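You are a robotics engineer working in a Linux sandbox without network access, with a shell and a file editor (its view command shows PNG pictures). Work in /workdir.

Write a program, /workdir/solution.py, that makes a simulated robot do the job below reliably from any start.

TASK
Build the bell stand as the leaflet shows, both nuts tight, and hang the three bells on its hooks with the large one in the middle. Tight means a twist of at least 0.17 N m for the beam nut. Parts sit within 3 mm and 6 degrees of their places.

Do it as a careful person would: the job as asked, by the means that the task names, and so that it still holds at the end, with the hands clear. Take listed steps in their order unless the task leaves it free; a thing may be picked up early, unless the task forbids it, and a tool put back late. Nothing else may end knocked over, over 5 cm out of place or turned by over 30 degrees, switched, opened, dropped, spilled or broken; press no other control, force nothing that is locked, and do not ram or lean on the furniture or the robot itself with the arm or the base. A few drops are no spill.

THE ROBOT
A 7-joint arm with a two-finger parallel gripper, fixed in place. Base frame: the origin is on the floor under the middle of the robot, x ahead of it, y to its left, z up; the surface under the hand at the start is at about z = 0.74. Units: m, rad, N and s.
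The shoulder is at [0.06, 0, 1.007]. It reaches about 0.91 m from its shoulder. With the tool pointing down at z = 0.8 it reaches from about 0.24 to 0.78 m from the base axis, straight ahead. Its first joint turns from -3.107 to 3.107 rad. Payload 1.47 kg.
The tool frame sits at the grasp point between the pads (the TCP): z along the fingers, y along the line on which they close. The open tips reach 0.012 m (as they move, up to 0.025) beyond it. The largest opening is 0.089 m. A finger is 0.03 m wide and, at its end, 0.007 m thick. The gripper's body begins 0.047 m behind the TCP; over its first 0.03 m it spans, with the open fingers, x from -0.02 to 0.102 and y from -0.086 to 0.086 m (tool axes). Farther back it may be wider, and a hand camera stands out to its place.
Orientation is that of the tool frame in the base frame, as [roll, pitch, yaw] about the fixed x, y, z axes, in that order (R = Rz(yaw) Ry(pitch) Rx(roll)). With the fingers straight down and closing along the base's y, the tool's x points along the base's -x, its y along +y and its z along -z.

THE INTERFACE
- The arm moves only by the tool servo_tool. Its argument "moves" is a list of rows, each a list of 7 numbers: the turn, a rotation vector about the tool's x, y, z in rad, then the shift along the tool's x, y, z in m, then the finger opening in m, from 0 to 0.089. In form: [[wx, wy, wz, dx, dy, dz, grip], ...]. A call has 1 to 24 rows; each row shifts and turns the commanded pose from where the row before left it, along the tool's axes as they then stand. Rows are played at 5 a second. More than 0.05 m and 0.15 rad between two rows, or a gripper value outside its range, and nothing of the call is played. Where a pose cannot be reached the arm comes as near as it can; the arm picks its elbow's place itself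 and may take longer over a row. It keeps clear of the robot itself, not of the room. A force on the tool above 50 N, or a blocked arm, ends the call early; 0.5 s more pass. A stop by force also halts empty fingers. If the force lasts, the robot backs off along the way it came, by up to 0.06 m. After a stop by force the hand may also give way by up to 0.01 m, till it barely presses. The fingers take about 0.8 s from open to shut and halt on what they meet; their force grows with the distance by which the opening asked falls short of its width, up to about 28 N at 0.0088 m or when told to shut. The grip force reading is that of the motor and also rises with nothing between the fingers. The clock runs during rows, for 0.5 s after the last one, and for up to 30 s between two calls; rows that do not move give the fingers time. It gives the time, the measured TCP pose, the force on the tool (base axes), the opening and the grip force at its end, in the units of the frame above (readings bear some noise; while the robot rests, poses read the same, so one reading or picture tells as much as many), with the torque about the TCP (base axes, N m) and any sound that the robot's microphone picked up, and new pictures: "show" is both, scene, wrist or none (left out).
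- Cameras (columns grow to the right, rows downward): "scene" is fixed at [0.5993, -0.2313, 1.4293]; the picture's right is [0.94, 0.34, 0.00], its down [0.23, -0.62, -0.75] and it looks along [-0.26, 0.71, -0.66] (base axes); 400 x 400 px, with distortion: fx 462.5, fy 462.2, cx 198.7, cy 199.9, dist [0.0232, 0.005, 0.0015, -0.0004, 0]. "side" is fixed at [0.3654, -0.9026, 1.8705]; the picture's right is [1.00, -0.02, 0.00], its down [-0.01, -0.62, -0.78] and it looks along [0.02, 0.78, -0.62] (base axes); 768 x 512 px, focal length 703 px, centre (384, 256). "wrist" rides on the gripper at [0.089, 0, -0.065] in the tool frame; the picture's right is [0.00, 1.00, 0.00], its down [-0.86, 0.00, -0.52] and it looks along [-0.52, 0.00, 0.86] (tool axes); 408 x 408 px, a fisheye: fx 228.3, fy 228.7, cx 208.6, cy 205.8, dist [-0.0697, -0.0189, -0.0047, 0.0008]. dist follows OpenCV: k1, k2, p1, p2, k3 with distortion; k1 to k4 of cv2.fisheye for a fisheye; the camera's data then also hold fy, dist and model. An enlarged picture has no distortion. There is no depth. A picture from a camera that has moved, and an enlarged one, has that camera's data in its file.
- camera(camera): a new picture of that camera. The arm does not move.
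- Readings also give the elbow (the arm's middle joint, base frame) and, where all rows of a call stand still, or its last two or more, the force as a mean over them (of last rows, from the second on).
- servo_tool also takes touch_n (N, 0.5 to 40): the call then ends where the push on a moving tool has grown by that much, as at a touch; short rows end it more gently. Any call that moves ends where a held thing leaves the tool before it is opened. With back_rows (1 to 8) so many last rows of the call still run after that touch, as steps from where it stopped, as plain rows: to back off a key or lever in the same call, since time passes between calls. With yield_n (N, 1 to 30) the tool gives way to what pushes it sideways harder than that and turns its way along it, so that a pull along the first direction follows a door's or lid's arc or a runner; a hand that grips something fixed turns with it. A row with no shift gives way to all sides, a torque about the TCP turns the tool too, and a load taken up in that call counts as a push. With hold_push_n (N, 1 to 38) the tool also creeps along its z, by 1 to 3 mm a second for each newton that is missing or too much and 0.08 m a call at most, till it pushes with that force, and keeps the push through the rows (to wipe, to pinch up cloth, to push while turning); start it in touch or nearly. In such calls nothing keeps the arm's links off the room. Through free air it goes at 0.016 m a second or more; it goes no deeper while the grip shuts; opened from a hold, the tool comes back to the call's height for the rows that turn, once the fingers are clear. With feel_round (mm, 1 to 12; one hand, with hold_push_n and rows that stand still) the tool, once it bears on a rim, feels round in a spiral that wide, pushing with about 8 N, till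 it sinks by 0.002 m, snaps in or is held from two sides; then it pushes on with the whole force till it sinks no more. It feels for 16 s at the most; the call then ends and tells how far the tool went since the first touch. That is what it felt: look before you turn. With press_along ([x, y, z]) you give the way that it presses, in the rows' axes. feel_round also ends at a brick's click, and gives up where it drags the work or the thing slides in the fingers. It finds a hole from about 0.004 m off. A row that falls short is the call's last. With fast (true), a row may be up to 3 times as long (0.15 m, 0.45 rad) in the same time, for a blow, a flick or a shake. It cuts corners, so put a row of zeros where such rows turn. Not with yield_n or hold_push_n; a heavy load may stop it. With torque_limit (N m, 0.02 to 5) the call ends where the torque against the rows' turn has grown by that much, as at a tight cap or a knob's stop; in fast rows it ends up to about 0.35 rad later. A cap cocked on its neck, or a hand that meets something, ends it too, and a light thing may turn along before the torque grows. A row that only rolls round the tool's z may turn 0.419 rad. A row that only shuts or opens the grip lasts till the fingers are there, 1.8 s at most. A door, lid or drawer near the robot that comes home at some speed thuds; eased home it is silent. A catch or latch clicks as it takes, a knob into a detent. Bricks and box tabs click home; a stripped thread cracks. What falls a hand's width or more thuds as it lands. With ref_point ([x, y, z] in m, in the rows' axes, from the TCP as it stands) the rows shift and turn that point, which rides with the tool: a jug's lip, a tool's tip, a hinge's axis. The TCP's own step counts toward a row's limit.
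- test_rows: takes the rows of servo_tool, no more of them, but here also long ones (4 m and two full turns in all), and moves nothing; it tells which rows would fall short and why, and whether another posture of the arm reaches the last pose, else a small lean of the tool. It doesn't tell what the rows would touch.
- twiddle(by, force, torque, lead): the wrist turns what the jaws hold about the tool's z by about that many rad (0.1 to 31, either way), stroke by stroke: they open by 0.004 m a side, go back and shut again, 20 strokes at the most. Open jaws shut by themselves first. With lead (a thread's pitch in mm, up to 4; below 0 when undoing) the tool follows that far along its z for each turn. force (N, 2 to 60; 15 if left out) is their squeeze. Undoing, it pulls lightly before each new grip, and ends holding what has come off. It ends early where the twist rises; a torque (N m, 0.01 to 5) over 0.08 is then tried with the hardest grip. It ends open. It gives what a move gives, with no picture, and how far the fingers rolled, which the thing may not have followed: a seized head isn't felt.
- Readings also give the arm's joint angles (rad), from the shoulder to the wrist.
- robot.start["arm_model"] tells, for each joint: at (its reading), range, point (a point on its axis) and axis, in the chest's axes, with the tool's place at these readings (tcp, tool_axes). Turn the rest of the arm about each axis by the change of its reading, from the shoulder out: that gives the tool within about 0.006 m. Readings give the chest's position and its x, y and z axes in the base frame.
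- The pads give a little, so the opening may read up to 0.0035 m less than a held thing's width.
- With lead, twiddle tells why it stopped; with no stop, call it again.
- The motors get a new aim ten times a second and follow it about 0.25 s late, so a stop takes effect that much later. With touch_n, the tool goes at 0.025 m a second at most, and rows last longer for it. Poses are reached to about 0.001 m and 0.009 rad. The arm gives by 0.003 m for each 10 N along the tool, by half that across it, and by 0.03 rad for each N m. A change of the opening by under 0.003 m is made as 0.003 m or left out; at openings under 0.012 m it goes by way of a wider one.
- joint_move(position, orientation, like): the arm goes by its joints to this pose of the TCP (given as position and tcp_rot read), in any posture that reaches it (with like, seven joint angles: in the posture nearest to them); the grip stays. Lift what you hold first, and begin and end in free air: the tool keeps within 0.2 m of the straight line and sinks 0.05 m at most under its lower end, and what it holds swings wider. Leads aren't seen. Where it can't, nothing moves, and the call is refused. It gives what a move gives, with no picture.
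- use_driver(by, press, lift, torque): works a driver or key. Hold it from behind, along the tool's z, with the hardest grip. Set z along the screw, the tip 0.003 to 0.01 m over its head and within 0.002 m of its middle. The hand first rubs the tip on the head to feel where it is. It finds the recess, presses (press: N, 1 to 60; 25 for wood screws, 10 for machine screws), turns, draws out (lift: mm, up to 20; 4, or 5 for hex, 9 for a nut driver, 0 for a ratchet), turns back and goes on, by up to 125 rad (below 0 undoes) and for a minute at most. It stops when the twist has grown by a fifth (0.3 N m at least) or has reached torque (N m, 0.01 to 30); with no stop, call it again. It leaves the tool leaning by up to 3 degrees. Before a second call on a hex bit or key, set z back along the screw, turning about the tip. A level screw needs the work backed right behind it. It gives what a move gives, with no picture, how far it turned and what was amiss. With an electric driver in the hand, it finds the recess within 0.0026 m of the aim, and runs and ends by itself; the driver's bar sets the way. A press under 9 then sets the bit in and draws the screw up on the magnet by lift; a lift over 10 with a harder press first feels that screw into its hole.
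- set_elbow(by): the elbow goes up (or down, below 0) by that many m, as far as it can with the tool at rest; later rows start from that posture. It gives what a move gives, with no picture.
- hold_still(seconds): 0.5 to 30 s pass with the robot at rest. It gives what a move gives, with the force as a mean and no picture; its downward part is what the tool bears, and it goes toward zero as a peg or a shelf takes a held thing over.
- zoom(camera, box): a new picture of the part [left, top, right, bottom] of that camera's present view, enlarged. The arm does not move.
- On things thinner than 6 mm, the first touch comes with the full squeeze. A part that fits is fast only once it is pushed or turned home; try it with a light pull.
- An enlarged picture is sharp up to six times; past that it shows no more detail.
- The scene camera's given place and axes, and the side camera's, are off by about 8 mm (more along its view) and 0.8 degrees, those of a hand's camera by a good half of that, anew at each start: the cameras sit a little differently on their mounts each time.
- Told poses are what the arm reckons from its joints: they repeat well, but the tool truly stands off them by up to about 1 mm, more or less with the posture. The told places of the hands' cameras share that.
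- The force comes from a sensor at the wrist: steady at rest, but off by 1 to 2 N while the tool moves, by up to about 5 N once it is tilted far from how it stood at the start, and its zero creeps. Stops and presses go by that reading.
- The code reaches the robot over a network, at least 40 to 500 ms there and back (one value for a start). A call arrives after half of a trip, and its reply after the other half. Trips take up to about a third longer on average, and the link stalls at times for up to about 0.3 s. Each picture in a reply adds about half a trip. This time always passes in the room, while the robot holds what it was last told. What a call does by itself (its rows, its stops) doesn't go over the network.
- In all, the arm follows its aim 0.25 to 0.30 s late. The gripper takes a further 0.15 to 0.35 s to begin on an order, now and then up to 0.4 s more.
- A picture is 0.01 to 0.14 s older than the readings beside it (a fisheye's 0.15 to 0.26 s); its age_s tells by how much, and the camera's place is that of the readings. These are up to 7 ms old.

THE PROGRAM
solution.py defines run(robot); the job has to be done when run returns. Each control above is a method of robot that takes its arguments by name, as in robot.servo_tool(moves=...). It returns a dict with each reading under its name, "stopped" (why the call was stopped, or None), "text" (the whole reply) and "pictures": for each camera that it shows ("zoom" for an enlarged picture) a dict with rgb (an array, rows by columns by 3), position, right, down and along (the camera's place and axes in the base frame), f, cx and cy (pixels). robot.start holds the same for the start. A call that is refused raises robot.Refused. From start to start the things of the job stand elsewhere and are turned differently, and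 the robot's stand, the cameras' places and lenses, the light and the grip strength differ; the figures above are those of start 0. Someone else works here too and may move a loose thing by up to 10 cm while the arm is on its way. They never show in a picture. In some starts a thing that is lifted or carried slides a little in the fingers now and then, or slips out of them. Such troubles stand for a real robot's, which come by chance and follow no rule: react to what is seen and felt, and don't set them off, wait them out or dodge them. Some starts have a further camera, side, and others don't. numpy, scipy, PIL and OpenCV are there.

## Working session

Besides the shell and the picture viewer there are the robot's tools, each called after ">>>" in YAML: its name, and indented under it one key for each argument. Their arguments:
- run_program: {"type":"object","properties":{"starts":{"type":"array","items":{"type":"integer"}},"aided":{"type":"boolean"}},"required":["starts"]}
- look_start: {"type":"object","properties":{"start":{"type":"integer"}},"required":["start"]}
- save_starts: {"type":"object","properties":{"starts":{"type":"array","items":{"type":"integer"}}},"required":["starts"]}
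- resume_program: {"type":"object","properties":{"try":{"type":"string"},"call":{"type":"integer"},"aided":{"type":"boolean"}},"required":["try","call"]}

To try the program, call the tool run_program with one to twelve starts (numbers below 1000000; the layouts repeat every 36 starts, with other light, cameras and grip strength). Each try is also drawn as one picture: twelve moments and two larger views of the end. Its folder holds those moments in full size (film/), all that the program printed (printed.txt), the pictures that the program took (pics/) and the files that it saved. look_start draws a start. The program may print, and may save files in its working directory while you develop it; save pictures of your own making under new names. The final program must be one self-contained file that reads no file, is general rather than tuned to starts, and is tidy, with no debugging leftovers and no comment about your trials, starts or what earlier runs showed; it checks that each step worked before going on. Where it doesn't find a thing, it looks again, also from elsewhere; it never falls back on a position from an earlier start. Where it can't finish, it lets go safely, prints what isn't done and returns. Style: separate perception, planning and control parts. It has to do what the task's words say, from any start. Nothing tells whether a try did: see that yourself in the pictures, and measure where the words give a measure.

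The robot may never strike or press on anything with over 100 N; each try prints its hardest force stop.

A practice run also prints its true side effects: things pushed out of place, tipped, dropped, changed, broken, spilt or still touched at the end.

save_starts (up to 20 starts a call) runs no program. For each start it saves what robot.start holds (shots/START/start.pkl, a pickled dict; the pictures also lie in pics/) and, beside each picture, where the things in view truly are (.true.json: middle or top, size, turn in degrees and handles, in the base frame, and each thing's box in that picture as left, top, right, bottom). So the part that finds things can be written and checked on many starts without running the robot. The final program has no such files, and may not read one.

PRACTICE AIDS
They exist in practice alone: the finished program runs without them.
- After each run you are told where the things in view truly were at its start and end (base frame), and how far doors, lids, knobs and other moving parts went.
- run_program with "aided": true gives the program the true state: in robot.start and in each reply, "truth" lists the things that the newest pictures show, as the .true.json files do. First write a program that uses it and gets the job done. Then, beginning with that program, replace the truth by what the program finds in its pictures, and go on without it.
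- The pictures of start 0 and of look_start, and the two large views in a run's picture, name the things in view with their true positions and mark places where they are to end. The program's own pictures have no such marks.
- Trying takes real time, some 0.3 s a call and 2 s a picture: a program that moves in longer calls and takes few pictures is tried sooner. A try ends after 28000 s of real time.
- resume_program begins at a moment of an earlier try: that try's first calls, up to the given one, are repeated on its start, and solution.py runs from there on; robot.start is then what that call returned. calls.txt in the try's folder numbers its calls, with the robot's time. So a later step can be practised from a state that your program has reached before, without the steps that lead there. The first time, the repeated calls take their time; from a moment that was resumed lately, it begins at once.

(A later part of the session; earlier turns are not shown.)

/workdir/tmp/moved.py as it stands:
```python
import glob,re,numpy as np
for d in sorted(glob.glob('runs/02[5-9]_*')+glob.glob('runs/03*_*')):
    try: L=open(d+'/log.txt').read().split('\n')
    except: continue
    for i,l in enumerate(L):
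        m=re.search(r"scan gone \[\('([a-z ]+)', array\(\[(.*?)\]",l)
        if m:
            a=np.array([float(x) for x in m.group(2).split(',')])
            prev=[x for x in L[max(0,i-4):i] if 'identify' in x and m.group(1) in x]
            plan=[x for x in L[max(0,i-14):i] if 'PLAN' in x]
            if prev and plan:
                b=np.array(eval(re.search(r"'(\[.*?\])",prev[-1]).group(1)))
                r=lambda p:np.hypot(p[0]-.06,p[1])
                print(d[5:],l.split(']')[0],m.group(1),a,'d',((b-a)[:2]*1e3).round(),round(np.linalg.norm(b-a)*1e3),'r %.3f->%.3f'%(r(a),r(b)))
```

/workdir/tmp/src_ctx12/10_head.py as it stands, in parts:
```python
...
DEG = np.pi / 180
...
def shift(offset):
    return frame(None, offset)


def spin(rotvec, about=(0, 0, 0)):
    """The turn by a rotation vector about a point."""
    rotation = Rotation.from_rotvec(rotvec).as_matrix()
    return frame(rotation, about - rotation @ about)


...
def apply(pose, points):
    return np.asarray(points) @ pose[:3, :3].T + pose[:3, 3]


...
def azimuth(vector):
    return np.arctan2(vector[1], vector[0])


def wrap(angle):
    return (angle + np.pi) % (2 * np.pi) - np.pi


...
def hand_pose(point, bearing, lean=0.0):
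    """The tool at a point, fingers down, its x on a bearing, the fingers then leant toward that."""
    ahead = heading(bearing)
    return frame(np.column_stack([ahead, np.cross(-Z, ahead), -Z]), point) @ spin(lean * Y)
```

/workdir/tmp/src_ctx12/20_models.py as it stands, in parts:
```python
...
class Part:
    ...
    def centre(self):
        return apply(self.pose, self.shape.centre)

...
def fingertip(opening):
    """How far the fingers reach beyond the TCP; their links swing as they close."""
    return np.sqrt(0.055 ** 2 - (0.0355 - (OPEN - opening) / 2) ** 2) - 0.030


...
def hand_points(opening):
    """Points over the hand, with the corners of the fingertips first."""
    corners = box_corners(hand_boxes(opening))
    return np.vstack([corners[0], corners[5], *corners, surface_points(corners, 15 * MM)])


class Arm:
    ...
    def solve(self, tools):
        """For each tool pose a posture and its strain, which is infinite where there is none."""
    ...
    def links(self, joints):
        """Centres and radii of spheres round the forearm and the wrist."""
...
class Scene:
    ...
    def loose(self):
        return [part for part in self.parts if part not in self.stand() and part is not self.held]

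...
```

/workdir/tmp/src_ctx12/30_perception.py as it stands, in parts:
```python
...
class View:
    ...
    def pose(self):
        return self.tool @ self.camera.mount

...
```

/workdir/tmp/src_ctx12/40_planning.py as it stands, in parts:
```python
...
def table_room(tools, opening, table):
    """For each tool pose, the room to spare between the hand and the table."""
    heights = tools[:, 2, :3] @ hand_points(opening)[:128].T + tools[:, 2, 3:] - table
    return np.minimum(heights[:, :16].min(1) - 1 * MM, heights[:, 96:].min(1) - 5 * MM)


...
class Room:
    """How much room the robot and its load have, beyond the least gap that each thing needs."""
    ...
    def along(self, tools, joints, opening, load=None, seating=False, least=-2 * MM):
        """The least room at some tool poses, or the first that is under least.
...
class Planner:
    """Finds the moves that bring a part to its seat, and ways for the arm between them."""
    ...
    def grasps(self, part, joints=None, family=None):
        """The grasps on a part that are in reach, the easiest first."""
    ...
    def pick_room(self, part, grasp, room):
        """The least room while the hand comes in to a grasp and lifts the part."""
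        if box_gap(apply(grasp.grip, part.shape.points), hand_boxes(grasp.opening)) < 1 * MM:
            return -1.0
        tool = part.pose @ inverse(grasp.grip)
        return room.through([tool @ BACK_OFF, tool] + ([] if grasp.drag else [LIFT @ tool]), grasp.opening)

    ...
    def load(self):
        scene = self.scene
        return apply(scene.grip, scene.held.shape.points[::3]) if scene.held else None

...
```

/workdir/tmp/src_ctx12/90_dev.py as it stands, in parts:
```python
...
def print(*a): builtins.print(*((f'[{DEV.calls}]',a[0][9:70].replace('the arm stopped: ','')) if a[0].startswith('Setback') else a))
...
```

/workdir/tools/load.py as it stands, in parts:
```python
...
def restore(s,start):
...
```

View /workdir/tmp/m.png

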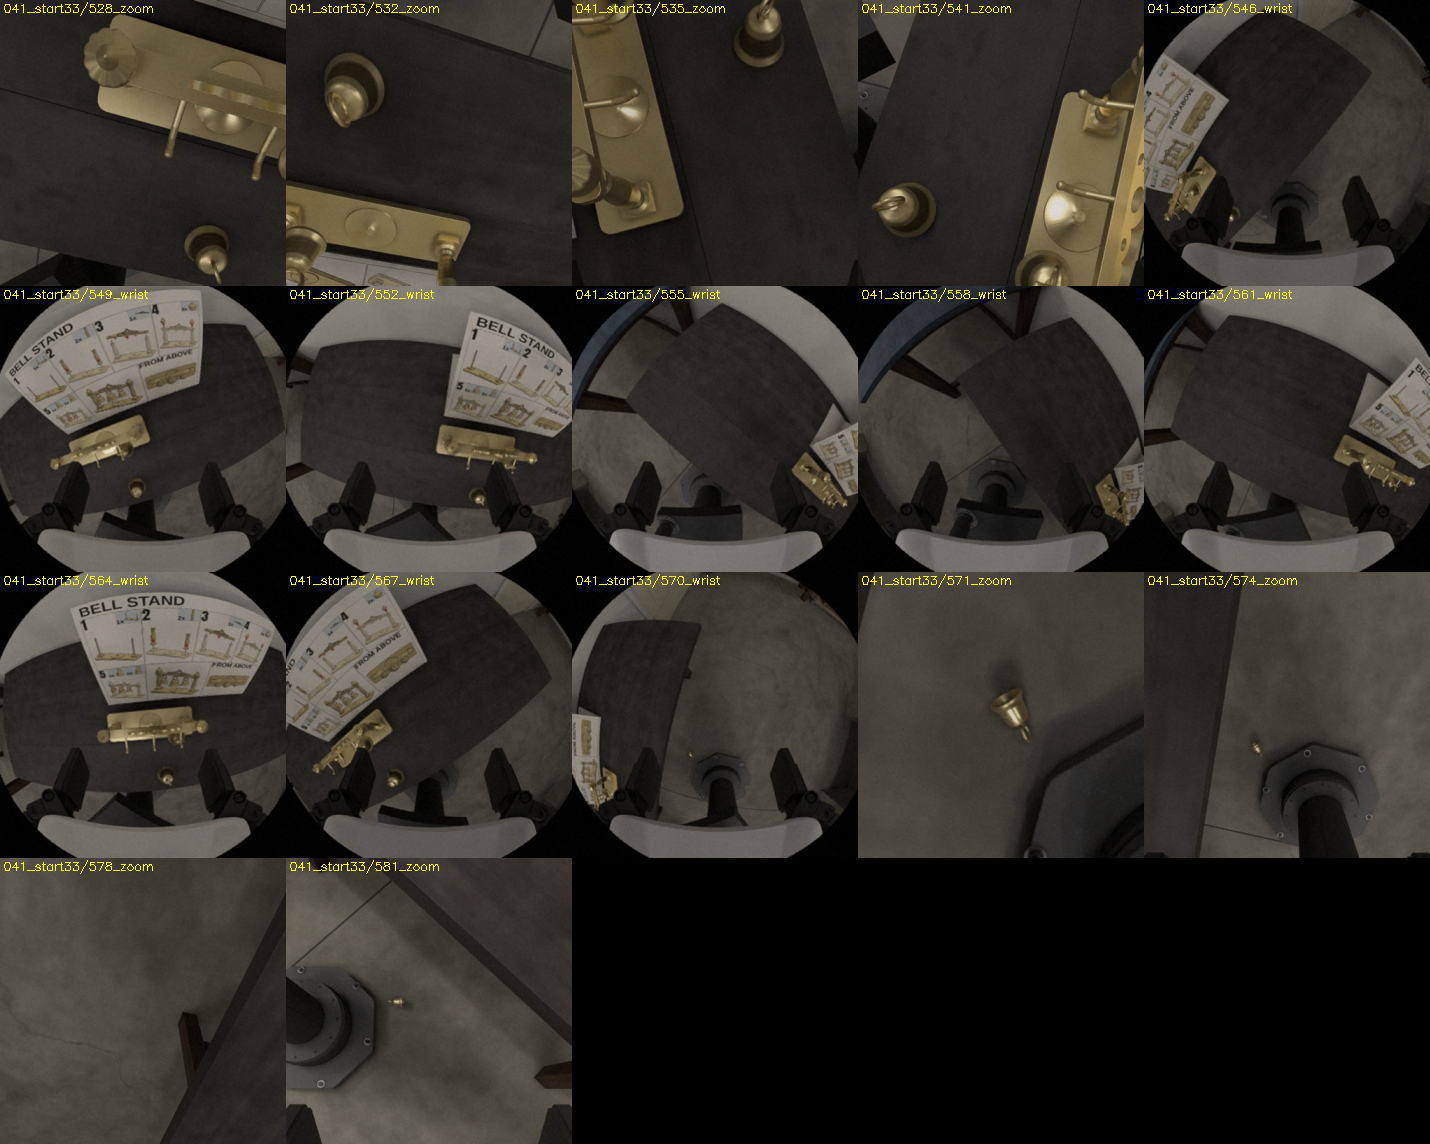

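```bash
cd /workdir && cat tools/load.py; cat tmp/t9.py | head -40; sed -n '/^class Arm/,$p' src/20_models.py; python3 - <<'E'
import json,glob,numpy as np
A=np.zeros((3,3));b=np.zeros(3)
for n in (528,532,535,541):
    j=json.load(open(f'/workdir/runs/041_start33/pics/{n}_zoom.json'))
    d=np.array(j['along'])+np.array(j['right'])*(204-j['cx'])/j['f']+np.array(j['down'])*(204-j['cy'])/j['f']; d/=np.linalg.norm(d)
    M=np.eye(3)-np.outer(d,d); A+=M; b+=M@j['position']
print(np.linalg.solve(A,b))
E
```

```text
import glob, pickle, sys, os, time, json
for f in sorted(glob.glob('/workdir/src/[1-8]*.py')): exec(compile(open(f).read(),f,'exec'))
np.set_printoptions(suppress=True,linewidth=200,precision=4)
def overlay(view,parts,colour=(0,255,0),im=None):
    if im is None: im=view.image[...,2::-1].clip(0,255).astype(np.uint8).copy()
    for p in parts:
        for u in outline(view,p.shape,p.pose)[1]: im[int(u[1]+.5),int(u[0]+.5)]=colour
    return im
def sheet(ims,cols,path='/workdir/tmp/a.png',size=None):
    if size: ims=[cv2.resize(i,(size,int(size*i.shape[0]/i.shape[1])),interpolation=cv2.INTER_AREA) for i in ims]
    h=max(i.shape[0] for i in ims); w=max(i.shape[1] for i in ims)
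    ims=[np.pad(i,((0,h-i.shape[0]),(0,w-i.shape[1]),(0,0))) for i in ims]; ims+=[ims[0]*0]*(-len(ims)%cols)
    cv2.imwrite(path,np.vstack([np.hstack(ims[i:i+cols]) for i in range(0,len(ims),cols)]))
def restore(s,start):
    sc=Scene(); cam=HandCamera(start,Arm(start))
    sc.parts=[Part(k,p) for k,p,_ in s['parts']]
    for p,x in zip(sc.parts,s['parts']): p.seat=Seat(*x[2]) if x[2] else None
    sc.held=None if s['held'] is None else sc.parts[s['held']]
    sc.grip,sc.table,sc.leaflet,sc.wall=s['grip'],s['table'],s['leaflet'],s['wall']
    if s['ground']: sc.ground=Solid.__new__(Solid); sc.ground.__dict__.update(s['ground'])
    cam.error,cam.tint=s['error'][:6],s['tint']; cam.arm.offsets=s.get('offsets',np.zeros(7))
    return sc,cam
def at(run,call):
    d=f'/workdir/runs/{run}/dbg/'; start=pickle.load(open(d+'start.pkl','rb'))
    f=d+f'{call:04d}.pkl'
    if os.path.exists(f):
        pic,op,s,*rest=pickle.load(open(f,'rb')); sc,cam=restore(s,start); v=View(pic,cam,op,s['joints']); v.truth=rest[0] if rest else None
    else: s=pickle.load(open(d+f'state_{call:04d}.pkl','rb')); sc,cam=restore(s,start); v=None
    return start,s,sc,v
exec(open('/workdir/tmp/top.py').read().split("if __name__=='__main__' and")[0])
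ims=[]
for c in CASES:
    sc,arm,p,s=case(*c); pl=Planner(sc,arm); t=time.time(); out=[]; extra=[]
    for k in range(4):
        m=pl.next_move([p],sc.open_seats(),s['joints'])
        if m: out.append('plan drag=%s'%m[1].grasp.drag); break
        n=pl.nudge(p)
        if not n: out.append('NONE'); break
        pl.path(s['joints'],shift(n.rise*Z)@n.tool@BACK_OFF,0.0)
        lean=np.degrees(np.arccos(-n.tool[2,2])); x=apply(inverse(p.pose),apply(n.tool,0.025*Z))[0]
        out.append(f'nudge {(n.way*1e3).round()} rise {n.rise:.3f} lean {lean:.0f} x {x*1e3:.0f}')
        if k==0: ims.append(top(sc,arm,p,[apply(n.tool,hand_points(0.0))],size=300))
        if p.kind=='beam' and abs(x)>0.06:
            piv=apply(p.pose,-np.sign(x)*0.05*X); spot=apply(p.pose,np.sign(x)*0.09*X)
            p.pose=spin(wrap(azimuth(spot+n.way-piv)-azimuth(spot-piv))*Z,piv)@p.pose
        else: p.pose=shift(n.way/(1+n.pressing))@p.pose
    print(c,p.kind,out,f'{time.time()-t:.0f}s',flush=True)
sheet(ims,4)
class Arm:
    """The arm's kinematics.

    Postures are planned well within the limits, with the elbow up; on the far left it swings
    away from the robot's mast.
    """

    LOW = np.array([-2.4, -0.85, -0.1, 0.6, -2.4, -1.2, -2.85])
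    HIGH = np.array([1.7, 1.7, 0.6, 3.08, 2.4, 2.5, 2.85])
    EASY_LOW = np.array([-2.0, -0.3, -0.1, 0.95, -1.6, -0.8, -2.1])
    EASY_HIGH = np.array([1.7, 1.4, 0.4, 2.6, 1.6, 2.1, 2.1])

    def __init__(self, start):
        model = start["arm_model"]
        chest = frame(np.array(start["chest axes"]).T, start["chest position"])
        self.rest, self.points = np.array(model["at"]), apply(chest, model["point"])
        self.axes = np.array([unit(chest[:3, :3] @ axis) for axis in model["axis"]])
        axes = Rotation.from_matrix(np.array(model["tool_axes"]).T).as_matrix()
        self.tool = chest @ frame(axes, model["tcp"])
        self.shoulder = self.points[0]
        self.offsets = np.zeros(7)  # how far the joints truly stand off their readings
        self.home = self.solve([hand_pose(self.shoulder + (0.42, 0, 0.12), 0)])[0][0]

    def forward(self, joints):
        """For each row of joint angles the tool's pose, and the joints' points and axes."""
        moved = np.tile(np.eye(4), (len(joints), 1, 1))
        step, points, axes = moved.copy(), [], []
        for point, axis, angles in zip(self.points, self.axes, (joints - self.rest).T):
            points.append(moved[:, :3, :3] @ point + moved[:, :3, 3])
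            axes.append(moved[:, :3, :3] @ axis)
            step[:, :3, :3] = Rotation.from_rotvec(np.outer(angles, axis)).as_matrix()
            step[:, :3, 3] = point - step[:, :3, :3] @ point
            moved = moved @ step
        return moved @ self.tool, np.stack(points, 1), np.stack(axes, 1)

    def amend(self, tool, joints, sign=1):
        """The true pose for a told one near a posture; with sign -1, the told for a true one."""
        told, true = self.forward(np.array([joints, joints + sign * self.offsets]))[0]
        return frame(true[:3, :3] @ told[:3, :3].T @ tool[:3, :3], (tool + true - told)[:3, 3])

    def solve(self, tools):
        """For each tool pose a posture and its strain, which is infinite where there is none."""
        tools = np.asarray(tools).reshape(-1, 4, 4)
        wrists = tools[:, :3, 3] - 0.22 * tools[:, :3, 2] - self.shoulder
        joints = np.tile([0, 0.1, 0, 1.7, 0, 1.1, 0], (len(tools), 1))
        joints[:, 0] = np.arctan2(wrists[:, 1], wrists[:, 0])
        joints[:, 2] = np.maximum(joints[:, 0] - 1.35, 0)
        joints[:, 6] = wrap(joints[:, 0] - np.arctan2(tools[:, 1, 0] + tools[:, 0, 1],
                                                      tools[:, 0, 0] - tools[:, 1, 1]))
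        strain = np.full(len(tools), np.inf)
        active = np.flatnonzero(np.linalg.norm(wrists, axis=1) < 0.76)
        for _ in range(22):
            if not len(active):
                break
            now, points, axes = self.forward(joints[active])
            turn = Rotation.from_matrix(tools[active, :3, :3] @ now[:, :3, :3].swapaxes(1, 2))
            miss = np.hstack([tools[active, :3, 3] - now[:, :3, 3], 0.3 * turn.as_rotvec()])
            slopes = np.dstack([np.cross(axes, now[:, None, :3, 3] - points), 0.3 * axes])
            slopes[:, 2] = 0
            normal = slopes.swapaxes(1, 2) @ slopes + 1e-4 * np.eye(6)
            step = (slopes @ np.linalg.solve(normal, miss[..., None]))[..., 0]
            joints[active] += step / np.maximum(np.abs(step).max(1, keepdims=True) / 0.4, 1)
            done = np.linalg.norm(miss, axis=1) < 0.2 * MM
            if done.any():
                strain[active[done]] = 1e-3 / np.linalg.eigvalsh(normal[done])[:, 0]
            active = active[~done]
        joints[:, 6] = wrap(joints[:, 6])
        within = ((joints > self.LOW) & (joints < self.HIGH)).all(1) & (strain < 3)
        strain += 3 * np.maximum(self.EASY_LOW - joints, joints - self.EASY_HIGH).clip(0).sum(1)
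        return joints, np.where(within, strain, np.inf)

    def home_near(self, joints):
        """A posture high over the table, on the bearing and with about the roll of another."""
        return np.array([joints[0], self.home[1], joints[2], *self.home[3:6], np.clip(joints[6], -2.4, 2.4)])

    def links(self, joints):
        """Centres and radii of spheres round the forearm and the wrist."""
        tools, points, _ = self.forward(joints)
        elbow, wrist, flange = points[:, 3], points[:, 5], points[:, 6]
        centres = [elbow + share * (wrist - elbow) for share in (0.2, 0.4, 0.6, 0.8, 1)]
        centres += [flange + depth * tools[:, :3, 2] for depth in (-0.09, -0.05, -0.01)]
        return np.stack(centres, 1), np.array([0.08, 0.075, 0.07, 0.075, 0.08, 0.058, 0.052, 0.046])


Seat = namedtuple("Seat", "name kind x")
STEPS = [[Seat("first pillar", "pillar", -ROD_OFFSET), Seat("second pillar", "pillar", ROD_OFFSET)],
         [Seat("beam", "beam", 0.0)],
         [Seat("first nut", "nut", -ROD_OFFSET), Seat("second nut", "nut", ROD_OFFSET)],
         [Seat("large bell", "large bell", 0.0), Seat("first small bell", "small bell", -HOOK_SPACING),
          Seat("second small bell", "small bell", HOOK_SPACING)]]
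SEAT_HEIGHT = {"pillar": BLOCK_TOP, "beam": BLOCK_TOP + PILLAR_HEIGHT,
               "nut": BLOCK_TOP + PILLAR_HEIGHT + BEAM_HEIGHT}
RING_PATH = np.array([(0, -88, 8), (0, -37, 8), (0, -27, 3), (0, -27, -3.5)]) * MM  # beam's frame


class Scene:
    """What is known of the table and of the things on it and in the hand."""

    def __init__(self):
        self.table = 0.74
        self.leaflet = self.wall = None  # their poses
        self.ground = None  # a Solid over that part of the table where things have stood
        self.parts = []
        self.held = self.grip = None  # the part in the hand, and its pose in the tool frame
        self.last_seen = {}  # for a kind, where one of it was when it went missing

    def first(self, kind):
        return next((part for part in self.parts if part.kind == kind), None)

    def in_seat(self, seat):
        return next((part for part in self.parts if part.seat == seat), None)

    def stand(self):
        return [part for part in self.parts if part.seat or part.kind == "base"]

    def loose(self):
        return [part for part in self.parts if part not in self.stand() and part is not self.held]

    def besides(self, part):
        return [other for other in self.parts if other not in part.members]

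    def missing(self):
        return [kind for kind in KIT if sum(part.kind == kind for part in self.parts) < KIT[kind]]

    def lose(self, part):
        """Strike a part off the list of those whose places are known."""
        self.parts.remove(part)
        self.last_seen[part.kind] = part.centre

    def open_seats(self):
        """The empty seats of the first step that is not done."""
        steps = ([seat for seat in step if not self.in_seat(seat)] for step in STEPS)
        return next((seats for seats in steps if seats), [])

    def slack_nuts(self):
        return [part for part in self.stand() if part.kind == "nut" and not part.tight]

    def twist(self, bell):
        """How far a hanging bell's ring is turned out of line with the beam."""
        return wrap(2 * (azimuth(bell.pose[:3, 0]) - azimuth(self.first("beam").pose[:3, 0]))) / 2

    def askew_bells(self):
        return [part for part in self.stand()
                if part.kind in BELLS and abs(self.twist(part)) > 2.5 * DEG and part.corrections < 3]

    def undone(self):
        return ([f"tightening the {nut.seat.name}" for nut in self.slack_nuts()]
                + [f"the {seat.name}" for seat in itertools.chain(*STEPS) if not self.in_seat(seat)])

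    def whole_stand(self):
        """The base and all that is built on it, as one part."""
        base, members = self.first("base"), self.stand()
        placed = [(inverse(base.pose) @ part.pose, part.shape) for part in members]
        pieces = [apply(pose, piece * MM) / MM for pose, shape in placed for piece in shape.pieces]
        points = np.vstack([apply(pose, shape.points) for pose, shape in placed])
        shape = Shape(pieces, [(0, 0, 360, 3)], skirt=base.shape.skirt, faint=SEAT_HEIGHT["beam"],
                      points=points)
        return Part("base", base.pose, shape, members)

    def move_base(self, pose):
        """Set the base's pose; what is built on it goes along."""
        change = pose @ inverse(self.first("base").pose)
        for part in self.stand():
            part.pose = change @ part.pose

    def mark_ground(self):
        corners = [(x, y * LEAFLET_WIDTH / 2, 0) for x in (0, LEAFLET_DEPTH) for y in (-1, 1)]
        points = np.vstack([apply(self.leaflet, corners)] + [part.points for part in self.parts])
        self.ground = Solid(np.vstack([points * (1, 1, 0), points * (1, 1, 0) + 2 * Z]))

    def off_plate(self, points):
        """How far points are outside the base plate's rim, seen from above."""
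        return (np.abs(apply(inverse(self.first("base").pose), points)[:, :2]) - PLATE_HALVES).max(1)

    def by_plate(self, part):
        return self.off_plate(part.points).min() < 0.01

    def landing_spots(self, kind, middle, radius):
        """The points round a place on which a thing may have come to rest."""
        steps = np.arange(-radius, radius, 4 * MM)
        spots = np.array([(x, y, self.table) for x in steps for y in steps if np.hypot(x, y) < radius])
        spots += middle * (1, 1, 0)
        spots = spots[leaflet_solid(self.leaflet).distance(spots + 0.01 * Z) > 0]
        if kind != "base":
            spots[:, 2] += PLATE_TOP * np.clip(0.5 - self.off_plate(spots) / 0.02, 0, 1)
        if kind == "nut" and self.first("beam") in self.stand():
            ledge = [(x, 0, BEAM_HEIGHT) for x in np.arange(-110, 110, 3) * MM if abs(x) > 0.06]
            spots = np.vstack([spots, apply(self.first("beam").pose, ledge)])
        return spots

    def settled(self, part):
        """A part's pose, set level and onto the table or the plate where it is nearly so."""
        level = Part(part.kind, tipped(part.pose, 0) if part.tip < 2.5 * DEG else part.pose, part.shape)
        gap = min((floor - level.bottom for floor in (self.table, self.table + PLATE_TOP)), key=abs)
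        return shift(gap * Z) @ level.pose if abs(gap) < 3 * MM else level.pose

    def is_seated(self, pose, seat):
        """Whether a part at a pose is in a seat; a nut may still be high on its thread."""
        misses = apply(pose - self.seat_pose(seat), np.outer([0.5, 1.5], SHAPES[seat.kind].centre * Z))
        if seat.kind == "nut":
            misses[:, 2] -= np.clip(misses[:, 2], 0, THREAD)
        return np.linalg.norm(misses, axis=1).max() < (6 if seat.kind in BELLS else 3.5) * MM

    def seat_pose(self, seat):
        """A part's pose in a seat, but for any turn about its own z."""
        if seat.kind in BELLS:
            ring = RING_PATH[-1] + seat.x * X
            return self.first("beam").pose @ shift(ring - RING_HEIGHT[seat.kind] * Z)
        return self.first("base").pose @ shift([seat.x, 0, SEAT_HEIGHT[seat.kind]])

    def way_in(self, seat):
        """The offsets from a seat through which its part comes in, from free air on."""
        if seat.kind in BELLS:
            return (RING_PATH - RING_PATH[-1]) @ self.first("beam").pose[:3, :3].T
        return np.outer([ROD_TOP - SEAT_HEIGHT[seat.kind] + 22 * MM, 0], Z)
[0.33128026 0.27173737 0.68734175]
```

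```bash
cd /workdir && cat src/50_control.py; grep -n "def way_in" -A22 src/30_perception.py src/20_models.py | cut -d- -f3- | head -40; grep -n "RING_PATH =" -B2 -A3 src/*.py; sed -n '/^def fingertip/,/^class Arm/p' src/20_models.py
```

```text
# ======================================================================================
# Control
# ======================================================================================

class Hand:
    """Moves the tool and the fingers, and keeps their latest readings."""

    def __init__(self, robot, arm):
        self.robot, self.arm, self.reading = robot, arm, robot.start
        self.order, self.opening = self.told_pose, OPEN  # what the arm and the fingers were last told
        self.settled = True

    @property
    def told_pose(self):
        return frame(Rotation.from_euler("xyz", self.reading["tcp_rot"]).as_matrix(),
                     self.reading["position"])

    @property
    def pose(self):
        return self.arm.amend(self.told_pose, self.joints)

    @property
    def aim(self):
        """The pose at which the arm is trying to hold the tool."""
        return self.arm.amend(self.order, self.joints)

    @property
    def joints(self):
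        return np.array(self.reading["joint angles"])

    @property
    def width(self):
        return self.reading["gripper_width"]

    @property
    def empty(self):
        return self.opening > 0 or self.width < 1.5 * MM

    def call(self, control, **arguments):
        """Run one of the robot's controls. Returns whether it went to its end."""
        try:
            self.reading = getattr(self.robot, control)(**arguments)
        except self.robot.Refused as refusal:
            raise NoWay(f"{control} was refused: {refusal}") from None
        self.settled = control == "hold_still"
        if self.reading["stopped"] or "hold_push_n" in arguments or control == "twiddle":
            self.order = self.told_pose
        return not self.reading["stopped"]

    def settle(self):
        if not self.settled:
            self.call("hold_still", seconds=0.5)

    def line(self, stops, pace=0.02, **guard):
        """Go straight from stop to stop, by pace a row. Returns whether nothing ended that early."""
        stops = [self.arm.amend(stop, self.joints, -1) for stop in stops]
        poses = list(straight_way([self.order, *stops], pace, min(6 * pace, 0.14)))
        steps = [inverse(a) @ b for a, b in zip(poses, poses[1:])]
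        rows = [[*Rotation.from_matrix(step[:3, :3]).as_rotvec().tolist(), *step[:3, 3].tolist(),
                 self.opening] for step in steps]
        for first in range(0, len(rows), 24):
            self.order = poses[min(first + 24, len(rows))]
            if not self.call("servo_tool", moves=rows[first:first + 24], **guard):
                return False
        return True

    def go(self, stops, pace=0.02):
        """Go straight from stop to stop through free air."""
        if not self.line(stops, pace):
            raise Trouble(f"the arm stopped: {self.reading['stopped']}")

    def feel(self, stops, force=4.0):
        """Go slowly through some stops. Returns whether that was done with no touch."""
        return self.line(stops, 5 * MM, touch_n=force)

    def feel_round(self, reach):
        """Press what is held down lightly, and circle till its hole has found the rod."""
        self.call("servo_tool", moves=[[0, 0, 0, 0, 0, 0, self.opening]] * 3, hold_push_n=8.0,
                  feel_round=reach / MM, press_along=(-self.pose[2, :3]).tolist())

    def trim(self, tool, points):
        """Take out what the arm misses a pose by sideways, as it shows at some points of the tool."""
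        for _ in range(2):
            self.settle()
            misses = apply(tool, points) - apply(self.pose, points)
            if np.linalg.norm(misses[:, :2], axis=1).max() < 0.6 * MM:
                break
            self.go([blend(self.aim, tool @ inverse(self.pose) @ self.aim, 0.7)])

    def swing(self, tool, joints):
        """Go by the joints to a pose, in the given posture."""
        tool = self.arm.amend(tool, joints, -1)
        orientation = Rotation.from_matrix(tool[:3, :3]).as_euler("xyz")
        if not self.call("joint_move", position=tool[:3, 3].tolist(),
                         orientation=orientation.tolist(), like=joints.tolist()):
            raise Trouble(f"the arm stopped: {self.reading['stopped']}")
        self.order = tool

    def fingers(self, opening):
        if opening != self.opening:
            self.opening = float(opening)
            self.call("servo_tool", moves=[[0, 0, 0, 0, 0, 0, self.opening]] * 3)

    def screw(self, angle, torque, pitch=0.0):
        """Turn what is between the fingers, stroke by stroke, up to an angle or a torque.

        With a pitch the hand follows the thread; without one it grips as hard as it can.
        Returns whether the torque was reached.
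        """
        manner = {"lead": pitch / MM} if pitch else {"force": 60.0}
        while angle > 0.2:
            free = self.call("twiddle", by=float(min(angle, 30)), torque=torque, **manner)
            self.opening = self.width
            if not free and ("twist" in self.reading["stopped"] or "too hard" in self.reading["stopped"]):
                return True
            if not free:
                raise Trouble(f"the turning stopped: {self.reading['stopped']}")
            angle -= max(self.reading["fingers rolled"], 1.0)
        return False
src/20_models.py:462:    def way_in(self, seat):
        """The offsets from a seat through which its part comes in, from free air on."""
        if seat.kind in BELLS:
            return (RING_PATH - RING_PATH[-1]) @ self.first("beam").pose[:3, :3].T
        return np.outer([ROD_TOP - SEAT_HEIGHT[seat.kind] + 22 * MM, 0], Z)
src/20_models.py-342-SEAT_HEIGHT = {"pillar": BLOCK_TOP, "beam": BLOCK_TOP + PILLAR_HEIGHT,
src/20_models.py-343-               "nut": BLOCK_TOP + PILLAR_HEIGHT + BEAM_HEIGHT}
src/20_models.py:344:RING_PATH = np.array([(0, -88, 8), (0, -37, 8), (0, -27, 3), (0, -27, -3.5)]) * MM  # beam's frame
src/20_models.py-345-
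src/20_models.py-346-
src/20_models.py-347-class Scene:
def fingertip(opening):
    """How far the fingers reach beyond the TCP; their links swing as they close."""
    return np.sqrt(0.055 ** 2 - (0.0355 - (OPEN - opening) / 2) ** 2) - 0.030


def hand_boxes(opening):
    """Boxes round the hand in the tool frame, as (box, low or high corner, axis)."""
    tip, y = fingertip(opening) / MM, opening / 2 / MM
    finger = [[(-15, y, tip - 37), (15, y + 7, tip)],
              [(-15, y + 2, tip - 37), (15, y + 12.5, tip - 10)],
              [(-16, y + 3, tip - 50), (16, y + 22, tip - 32)],
              [(-16, y + 3, tip - 68), (16, y + 36, tip - 46)],
              [(-8, 30, -88), (8, min(y + 50, 87), tip - 55)]]
    other = [[(x0, -y1, z0), (x1, -y0, z1)] for (x0, y0, z0), (x1, y1, z1) in finger]
    body = [[(-25, -52, -85), (25, 52, -47)], [(-38, -52, -155), (38, 52, -85)],
            [(-56, -18, -120), (-30, 18, -68)]]
    camera = [[(30, -7, -125), (75, 7, -80)], [(64, -18, -98), (112, 18, -50)]]
    return np.array(finger + other + body + camera) * MM


def box_corners(boxes):
    return np.stack([boxes[:, pick, (0, 1, 2)] for pick in itertools.product((0, 1), repeat=3)], 1)


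@functools.lru_cache(None)
def hand_points(opening):
    """Points over the hand, with the corners of the fingertips first."""
    corners = box_corners(hand_boxes(opening))
    return np.vstack([corners[0], corners[5], *corners, surface_points(corners, 15 * MM)])


class Arm:
```

```bash
cd /workdir && cat tmp/top.py | head -50; ls runs/042_start34/dbg/state_* | tr '\n' ' '; cat > tmp/t20.py <<'E'
exec(open('/workdir/tools/load.py').read())
import sys
fs=sorted(glob.glob('/workdir/runs/042_start34/dbg/state_*'))
for f in (fs[1],fs[-1]):
    call=int(f[-8:-4]); d='/workdir/runs/042_start34/dbg/'; start=pickle.load(open(d+'start.pkl','rb')); s=pickle.load(open(f,'rb')); sc,cam=restore(s,start); arm=cam.arm
    print(call,[(p.kind,p.centre.round(3),bool(p.seat)) for p in sc.parts]); print(sc.leaflet[:3,3],sc.wall[:3,3],sc.wall[:3,0])
print(np.array(start['arm_model']['range']).T); print(arm.points-arm.shoulder, arm.tool[:3,3]-arm.shoulder, arm.axes, arm.rest)
E
OPENBLAS_NUM_THREADS=1 python3 tmp/t20.py
```

```text
import sys
src=open('/workdir/tools/moved.py').read().split("if __name__")[0]; exec(src)
def case(run,call,i,a,dist=0.085):
    d=f'/workdir/runs/{run}/dbg/'; s=pickle.load(open(d+f'state_{call:04d}.pkl','rb')); start=pickle.load(open(d+'start.pkl','rb'))
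    if i is None:
        sc,cam=restore(s,start); return sc,cam.arm,sc.first('beam'),s
    return (*setup(s,start,i,a,dist),s)
def top(sc,arm,p,extra=(),size=400,span=0.5):
    im=np.full((size,size,3),40,np.uint8); c=p.centre[:2]
    px=lambda q:np.round(np.column_stack([size/2-(q[:,1]-c[1])/span*size,size/2-(q[:,0]-c[0])/span*size])).astype(np.int32)
    cv2.fillConvexPoly(im,px(apply(sc.leaflet,[(0,-.21,0),(0,.21,0),(.193,.21,0),(.193,-.21,0)])),(200,200,200))
    cv2.polylines(im,[px(apply(sc.wall,[(0,-2,0),(0,2,0)]))],False,(255,0,0),2)
    for r in (0.7,0.8,0.9): cv2.polylines(im,[px(arm.shoulder+r*np.array([heading(a) for a in np.arange(-1,3,.02)]))],False,(90,90,90),1)
    for pts,col in [(q.points,(0,255,0) if q is p else (0,200,255)) for q in sc.parts]+[(e,(0,0,255)) for e in extra]:
        for u in px(pts):
            if (u>=0).all() and (u<size).all(): im[u[1],u[0]]=col
    return im
CASES=[('038_start121',135,None,0),('038_start119',117,4,60),('033_start85',115,2,120),('033_start85',115,2,30),('033_start85',115,2,90),('036_start96',115,1,60),('036_start97',108,1,30),
('036_start116',55,6,30),('036_start116',55,8,60),('038_start117',167,6,300),('038_start123',147,4,30),('033_start90',54,1,30)]
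if __name__=='__main__' and len(sys.argv)>1:
    sheet([top(*case(*c)[:3],size=300) for c in CASES],4)
runs/042_start34/dbg/state_0000.pkl runs/042_start34/dbg/state_0060.pkl runs/042_start34/dbg/state_0068.pkl runs/042_start34/dbg/state_0090.pkl runs/042_start34/dbg/state_0097.pkl runs/042_start34/dbg/state_0116.pkl runs/042_start34/dbg/state_0126.pkl runs/042_start34/dbg/state_0145.pkl runs/042_start34/dbg/state_0154.pkl runs/042_start34/dbg/state_0178.pkl runs/042_start34/dbg/state_0186.pkl runs/042_start34/dbg/state_0212.pkl runs/042_start34/dbg/state_0228.pkl runs/042_start34/dbg/state_0241.pkl runs/042_start34/dbg/state_0243.pkl 60 [('base', array([0.293, 0.53 , 0.818]), False), ('small bell', array([0.442, 0.4  , 0.769]), False), ('pillar', array([0.059, 0.573, 0.791]), False), ('beam', array([0.039, 0.737, 0.761]), False), ('pillar', array([0.13 , 0.485, 0.791]), False), ('large bell', array([0.336, 0.344, 0.774]), False), ('small bell', array([0.238, 0.418, 0.768]), False), ('nut', array([0.273, 0.819, 0.75 ]), False), ('nut', array([-0.01 ,  0.638,  0.751]), False)]
[0.379  0.5374 0.739 ] [0.5197 0.6781 0.739 ] [0.7071 0.7071 0.    ]
243 [('base', array([0.293, 0.53 , 0.818]), False), ('small bell', array([0.442, 0.4  , 0.769]), False), ('pillar', array([0.229, 0.599, 0.815]), True), ('beam', array([0.283, 0.519, 0.889]), True), ('pillar', array([0.358, 0.461, 0.815]), True), ('large bell', array([0.336, 0.344, 0.774]), False), ('small bell', array([0.238, 0.418, 0.768]), False), ('nut', array([0.358, 0.461, 0.893]), True)]
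[0.379  0.5374 0.739 ] [0.5197 0.6781 0.739 ] [0.7071 0.7071 0.    ]
[[-3.0543 -2.0246 -3.0543 -0.0524 -3.0543 -1.6581 -3.0543]
 [ 3.0543  2.0595  3.0543  3.1591  3.0543  3.1067  3.0543]]
[[ 0.      0.      0.    ]
 [ 0.      0.      0.    ]
 [-0.0064 -0.0708  0.2842]
 [-0.0024 -0.0201  0.297 ]
 [ 0.025   0.3217  0.2209]
 [ 0.025   0.3217  0.2209]
 [ 0.0311  0.3975  0.124 ]] [ 0.0311  0.3975 -0.0258] [[ 0.      0.      1.    ]
 [-0.9959  0.09    0.    ]
 [-0.0219 -0.2418  0.9701]
 [-0.9968  0.0793 -0.0027]
 [ 0.0729  0.9015 -0.4267]
 [-0.9967  0.0807  0.0001]
 [-0.0001  0.0005 -1.    ]] [ 1.4806 -0.2452  0.011   2.2569  0.0031  1.1294 -1.6509]
```

```bash
cd /workdir && cat > tmp/t21.py <<'E'
exec(open('/workdir/tools/load.py').read())
d='/workdir/runs/042_start34/dbg/'; start=pickle.load(open(d+'start.pkl','rb'))
for call in (60,212):
    s=pickle.load(open(d+f'state_{call:04d}.pkl','rb')); sc,cam=restore(s,start); arm=cam.arm
    nut=[p for p in sc.loose() if p.kind=='nut' and p.centre[1]>.8][0]; room=Room(sc,arm,nut); pl=Planner(sc,arm)
    rad=azimuth(nut.centre-arm.shoulder); print(call,'axis az rel',np.degrees(wrap(azimuth(nut.pose[:3,2])-rad)),'tip',nut.tip/DEG)
    for fam in (lying_grasps,rough_grasps):
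        gs=pl.grasps(nut,None,fam); print(fam.__name__,len(gs),[round(pl.pick_room(nut,g,room)*1e3,1) for g in gs][:30])
    for roll in (0,90,180,-90):
      print('roll',roll)
      for lean in (35,40,45,50,55,60,65,70,75):
        row=[]
        for az in range(-40,41,10):
            tool=hand_pose(nut.centre,rad+az*DEG,lean*DEG)@spin(roll*DEG*Z)
            tips=apply(tool,hand_points(0.039)[:16]); tool=shift([*(nut.centre-apply(tool,(fingertip(.025)-.008)*Z))[:2],sc.table+.002-tips[:,2].min()])@tool
            q,st=arm.solve([tool])
            if st[0]==np.inf: row.append('    .    '); continue
            sp,rr=arm.links(q)
            row.append('%4.0f/%4.0f'%(1e3*room.along(tool[None],q,0.039,least=-1), 1e3*table_room(tool[None],0.039,sc.table)[0]))
        print(lean,' '.join(row))
E
OPENBLAS_NUM_THREADS=1 python3 tmp/t21.py
```

```text
60 axis az rel -14.815839209087887 tip 122.83984351519393
lying_grasps 2 [np.float64(-17.1), np.float64(-10.7)]
rough_grasps 32 [np.float64(-39.2), np.float64(-6.4), np.float64(-22.5), np.float64(-16.1), np.float64(-49.9), np.float64(-71.0), np.float64(-5.1), np.float64(-57.9), np.float64(-39.2), np.float64(-8.4), np.float64(-77.8), np.float64(-6.4), np.float64(-6.4), np.float64(-22.5), np.float64(-16.1), np.float64(-6.4), np.float64(-49.9), np.float64(-71.0), np.float64(-5.1), np.float64(-57.9), np.float64(-8.4), np.float64(-77.8), np.float64(-6.4), np.float64(-6.4), -1000.0, -1000.0, -1000.0, np.float64(-33.6), -1000.0, -1000.0]
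roll 0
35     .         .         .      -30/   1  -36/   1  -41/   1     .         .         .    
40     .         .      -31/   1  -48/   1  -54/   1  -49/   1  -53/   1     .         .    
45     .      -16/   1  -42/   1  -61/   1  -62/   1  -51/   1  -57/   1  -68/   1     .    
50     .      -20/   1  -48/   1  -56/   1     .      -50/   1  -60/   1  -71/   1     .    
55   -5/   1  -22/   1  -49/   1  -47/   1  -45/   1  -53/   1  -58/   1  -68/   1  -76/   1
60   -4/   1  -20/   1  -48/   1  -44/   1  -49/   1  -56/   1  -59/   1  -66/   1  -76/   1
65   -4/  -1  -16/  -1  -45/  -1  -47/  -1  -46/  -1  -59/  -1  -62/  -1  -67/  -1  -76/  -1
70   -3/ -10  -12/ -10  -40/ -10     .      -54/ -10     .      -60/ -10  -68/ -10  -77/ -10
75  -17/ -19  -12/ -19  -31/ -19     .      -70/ -19     .      -59/ -19  -66/ -19  -81/ -19
roll 90
35     .         .      -59/   1  -66/   1  -70/   1  -65/   1  -55/   1     .         .    
40     .         .      -59/   1  -67/   1  -70/   1  -69/   1  -59/   1  -58/   1     .    
45     .      -46/   1  -58/   1  -66/   1  -72/   1  -72/   1  -63/   1  -64/   1     .    
50     .         .         .      -66/   1     .      -73/   1  -67/   1  -66/   1     .    
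55     .         .         .         .      -69/   1  -76/   1  -70/   1  -69/   1  -73/   1
60     .         .      -55/   1  -65/   1  -71/   1  -74/   1  -73/   1  -72/   1  -72/   1
65  -22/   1  -37/   1  -54/   1  -65/   1  -71/   1  -74/   1  -69/   1  -75/   1  -73/   1
70  -23/  -3  -39/  -3  -55/  -3     .      -72/  -3     .      -72/  -3  -77/  -3  -74/  -3
75  -25/  -9  -38/  -9  -51/  -9     .      -73/  -9     .      -71/  -9  -77/  -9  -76/  -9
roll 180
35     .         .         .      -30/   1     .      -41/   1     .         .         .    
40     .         .      -31/   1  -48/   1     .      -49/   1  -53/   1     .         .    
45     .      -15/   1  -42/   1  -61/   1     .      -51/   1  -57/   1  -68/   1     .    
50     .      -20/   1  -48/   1  -56/   1     .      -50/   1  -60/   1  -71/   1     .    
55   -5/   1  -22/   1  -49/   1  -47/   1     .      -53/   1  -58/   1  -68/   1  -76/   1
60   -4/  -3  -20/  -3  -48/  -3  -44/  -3     .      -56/  -3  -59/  -3  -66/  -3  -76/  -3
65   -4/ -13  -16/ -13  -45/ -13  -47/ -13     .      -59/ -13  -62/ -13  -67/ -13  -76/ -13
70   -4/ -24  -12/ -24  -40/ -24     .         .         .      -61/ -24  -65/ -24  -75/ -24
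75  -17/ -34  -12/ -34  -30/ -34     .         .         .      -60/ -34  -66/ -34  -81/ -34
roll -90
35     .         .      -10/   1  -24/   1  -30/   1  -35/   1  -45/   1     .         .    
40     .         .      -25/   1  -41/   1  -47/   1  -42/   1  -49/   1  -58/   1     .    
45     .      -10/   1  -35/   1  -53/   1  -58/   1  -46/   1  -50/   1  -61/   1     .    
50     .      -15/   1  -40/   1  -50/   1     .      -43/   1     .         .         .    
55   13/   1  -17/   1  -41/   1  -41/   1  -45/   1     .         .         .         .    
60   14/   1  -16/   1  -40/   1  -36/   1  -44/   1  -45/   1  -58/   1     .         .    
65   14/   1  -13/   1  -38/   1  -37/   1  -46/   1  -48/   1  -61/   1  -72/   1  -74/   1
70    2/  -3   -7/  -3  -36/  -3     .      -43/  -3     .      -57/  -3  -74/  -3  -74/  -3
75  -12/  -9    1/  -9  -30/  -9     .      -65/  -9     .      -57/  -9  -70/  -9  -76/  -9
212 axis az rel -14.815839209087887 tip 122.83984351519393
lying_grasps 2 [np.float64(-17.1), np.float64(-10.7)]
rough_grasps 32 [np.float64(-39.2), np.float64(-6.4), np.float64(-22.5), np.float64(-16.1), np.float64(-49.9), np.float64(-71.0), np.float64(-5.1), np.float64(-57.9), np.float64(-39.2), np.float64(-10.0), np.float64(-77.8), np.float64(-6.4), np.float64(-6.4), np.float64(-22.5), np.float64(-16.1), np.float64(-6.4), np.float64(-49.9), np.float64(-71.0), np.float64(-5.1), np.float64(-57.9), np.float64(-10.0), np.float64(-77.8), np.float64(-6.4), np.float64(-6.4), -1000.0, -1000.0, -1000.0, np.float64(-33.6), -1000.0, -1000.0]
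roll 0
35     .         .         .      -30/   1  -36/   1  -41/   1     .         .         .    
40     .         .      -31/   1  -48/   1  -54/   1  -50/   1  -53/   1     .         .    
45     .      -18/   1  -42/   1  -61/   1  -63/   1  -51/   1  -57/   1  -68/   1     .    
50     .      -24/   1  -48/   1  -57/   1     .      -50/   1  -60/   1  -71/   1     .    
55   -5/   1  -26/   1  -49/   1  -49/   1  -50/   1  -53/   1  -58/   1  -68/   1  -76/   1
60   -4/   1  -26/   1  -48/   1  -44/   1  -49/   1  -56/   1  -59/   1  -66/   1  -76/   1
65   -4/  -1  -24/  -1  -46/  -1  -47/  -1  -53/  -1  -59/  -1  -62/  -1  -67/  -1  -76/  -1
70   -3/ -10  -18/ -10  -45/ -10     .      -54/ -10     .      -60/ -10  -68/ -10  -77/ -10
75   -3/ -19  -12/ -19  -40/ -19     .      -70/ -19     .      -72/ -19  -70/ -19  -81/ -19
roll 90
35     .         .      -59/   1  -66/   1  -70/   1  -65/   1  -55/   1     .         .    
40     .         .      -59/   1  -67/   1  -70/   1  -69/   1  -59/   1  -58/   1     .    
45     .      -46/   1  -58/   1  -66/   1  -72/   1  -72/   1  -63/   1  -64/   1     .    
50     .         .         .      -66/   1     .      -73/   1  -67/   1  -66/   1     .    
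55     .         .         .         .      -69/   1  -76/   1  -70/   1  -69/   1  -73/   1
60     .         .      -55/   1  -65/   1  -71/   1  -74/   1  -73/   1  -72/   1  -72/   1
65  -22/   1  -37/   1  -54/   1  -65/   1  -71/   1  -74/   1  -69/   1  -75/   1  -73/   1
70  -23/  -3  -39/  -3  -55/  -3     .      -72/  -3     .      -72/  -3  -77/  -3  -74/  -3
75  -25/  -9  -38/  -9  -51/  -9     .      -73/  -9     .      -71/  -9  -77/  -9  -76/  -9
roll 180
35     .         .         .      -30/   1     .      -41/   1     .         .         .    
40     .         .      -31/   1  -48/   1     .      -50/   1  -53/   1     .         .    
45     .      -18/   1  -42/   1  -61/   1     .      -51/   1  -57/   1  -68/   1     .    
50     .      -24/   1  -48/   1  -57/   1     .      -50/   1  -60/   1  -71/   1     .    
55   -5/   1  -26/   1  -49/   1  -49/   1     .      -53/   1  -58/   1  -68/   1  -76/   1
60   -4/  -3  -26/  -3  -48/  -3  -45/  -3     .      -56/  -3  -59/  -3  -66/  -3  -76/  -3
65   -4/ -13  -24/ -13  -46/ -13  -47/ -13     .      -59/ -13  -62/ -13  -67/ -13  -76/ -13
70   -3/ -24  -18/ -24  -45/ -24     .         .         .      -61/ -24  -65/ -24  -75/ -24
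75   -3/ -34  -12/ -34  -40/ -34     .         .         .      -72/ -34  -70/ -34  -81/ -34
roll -90
35     .         .      -10/   1  -24/   1  -30/   1  -35/   1  -45/   1     .         .    
40     .         .      -25/   1  -41/   1  -47/   1  -43/   1  -49/   1  -58/   1     .    
45     .      -12/   1  -35/   1  -54/   1  -58/   1  -46/   1  -50/   1  -61/   1     .    
50     .      -17/   1  -40/   1  -50/   1     .      -43/   1     .         .         .    
55    9/   1  -20/   1  -41/   1  -42/   1  -51/   1     .         .         .         .    
60   10/   1  -20/   1  -40/   1  -36/   1  -45/   1  -45/   1  -58/   1     .         .    
65   13/   1  -19/   1  -38/   1  -37/   1  -53/   1  -58/   1  -61/   1  -72/   1  -74/   1
70   15/  -3  -15/  -3  -38/  -3     .      -46/  -3     .      -57/  -3  -74/  -3  -74/  -3
75   16/  -9   -9/  -9  -37/  -9     .      -65/  -9     .      -65/  -9  -70/  -9  -76/  -9
```

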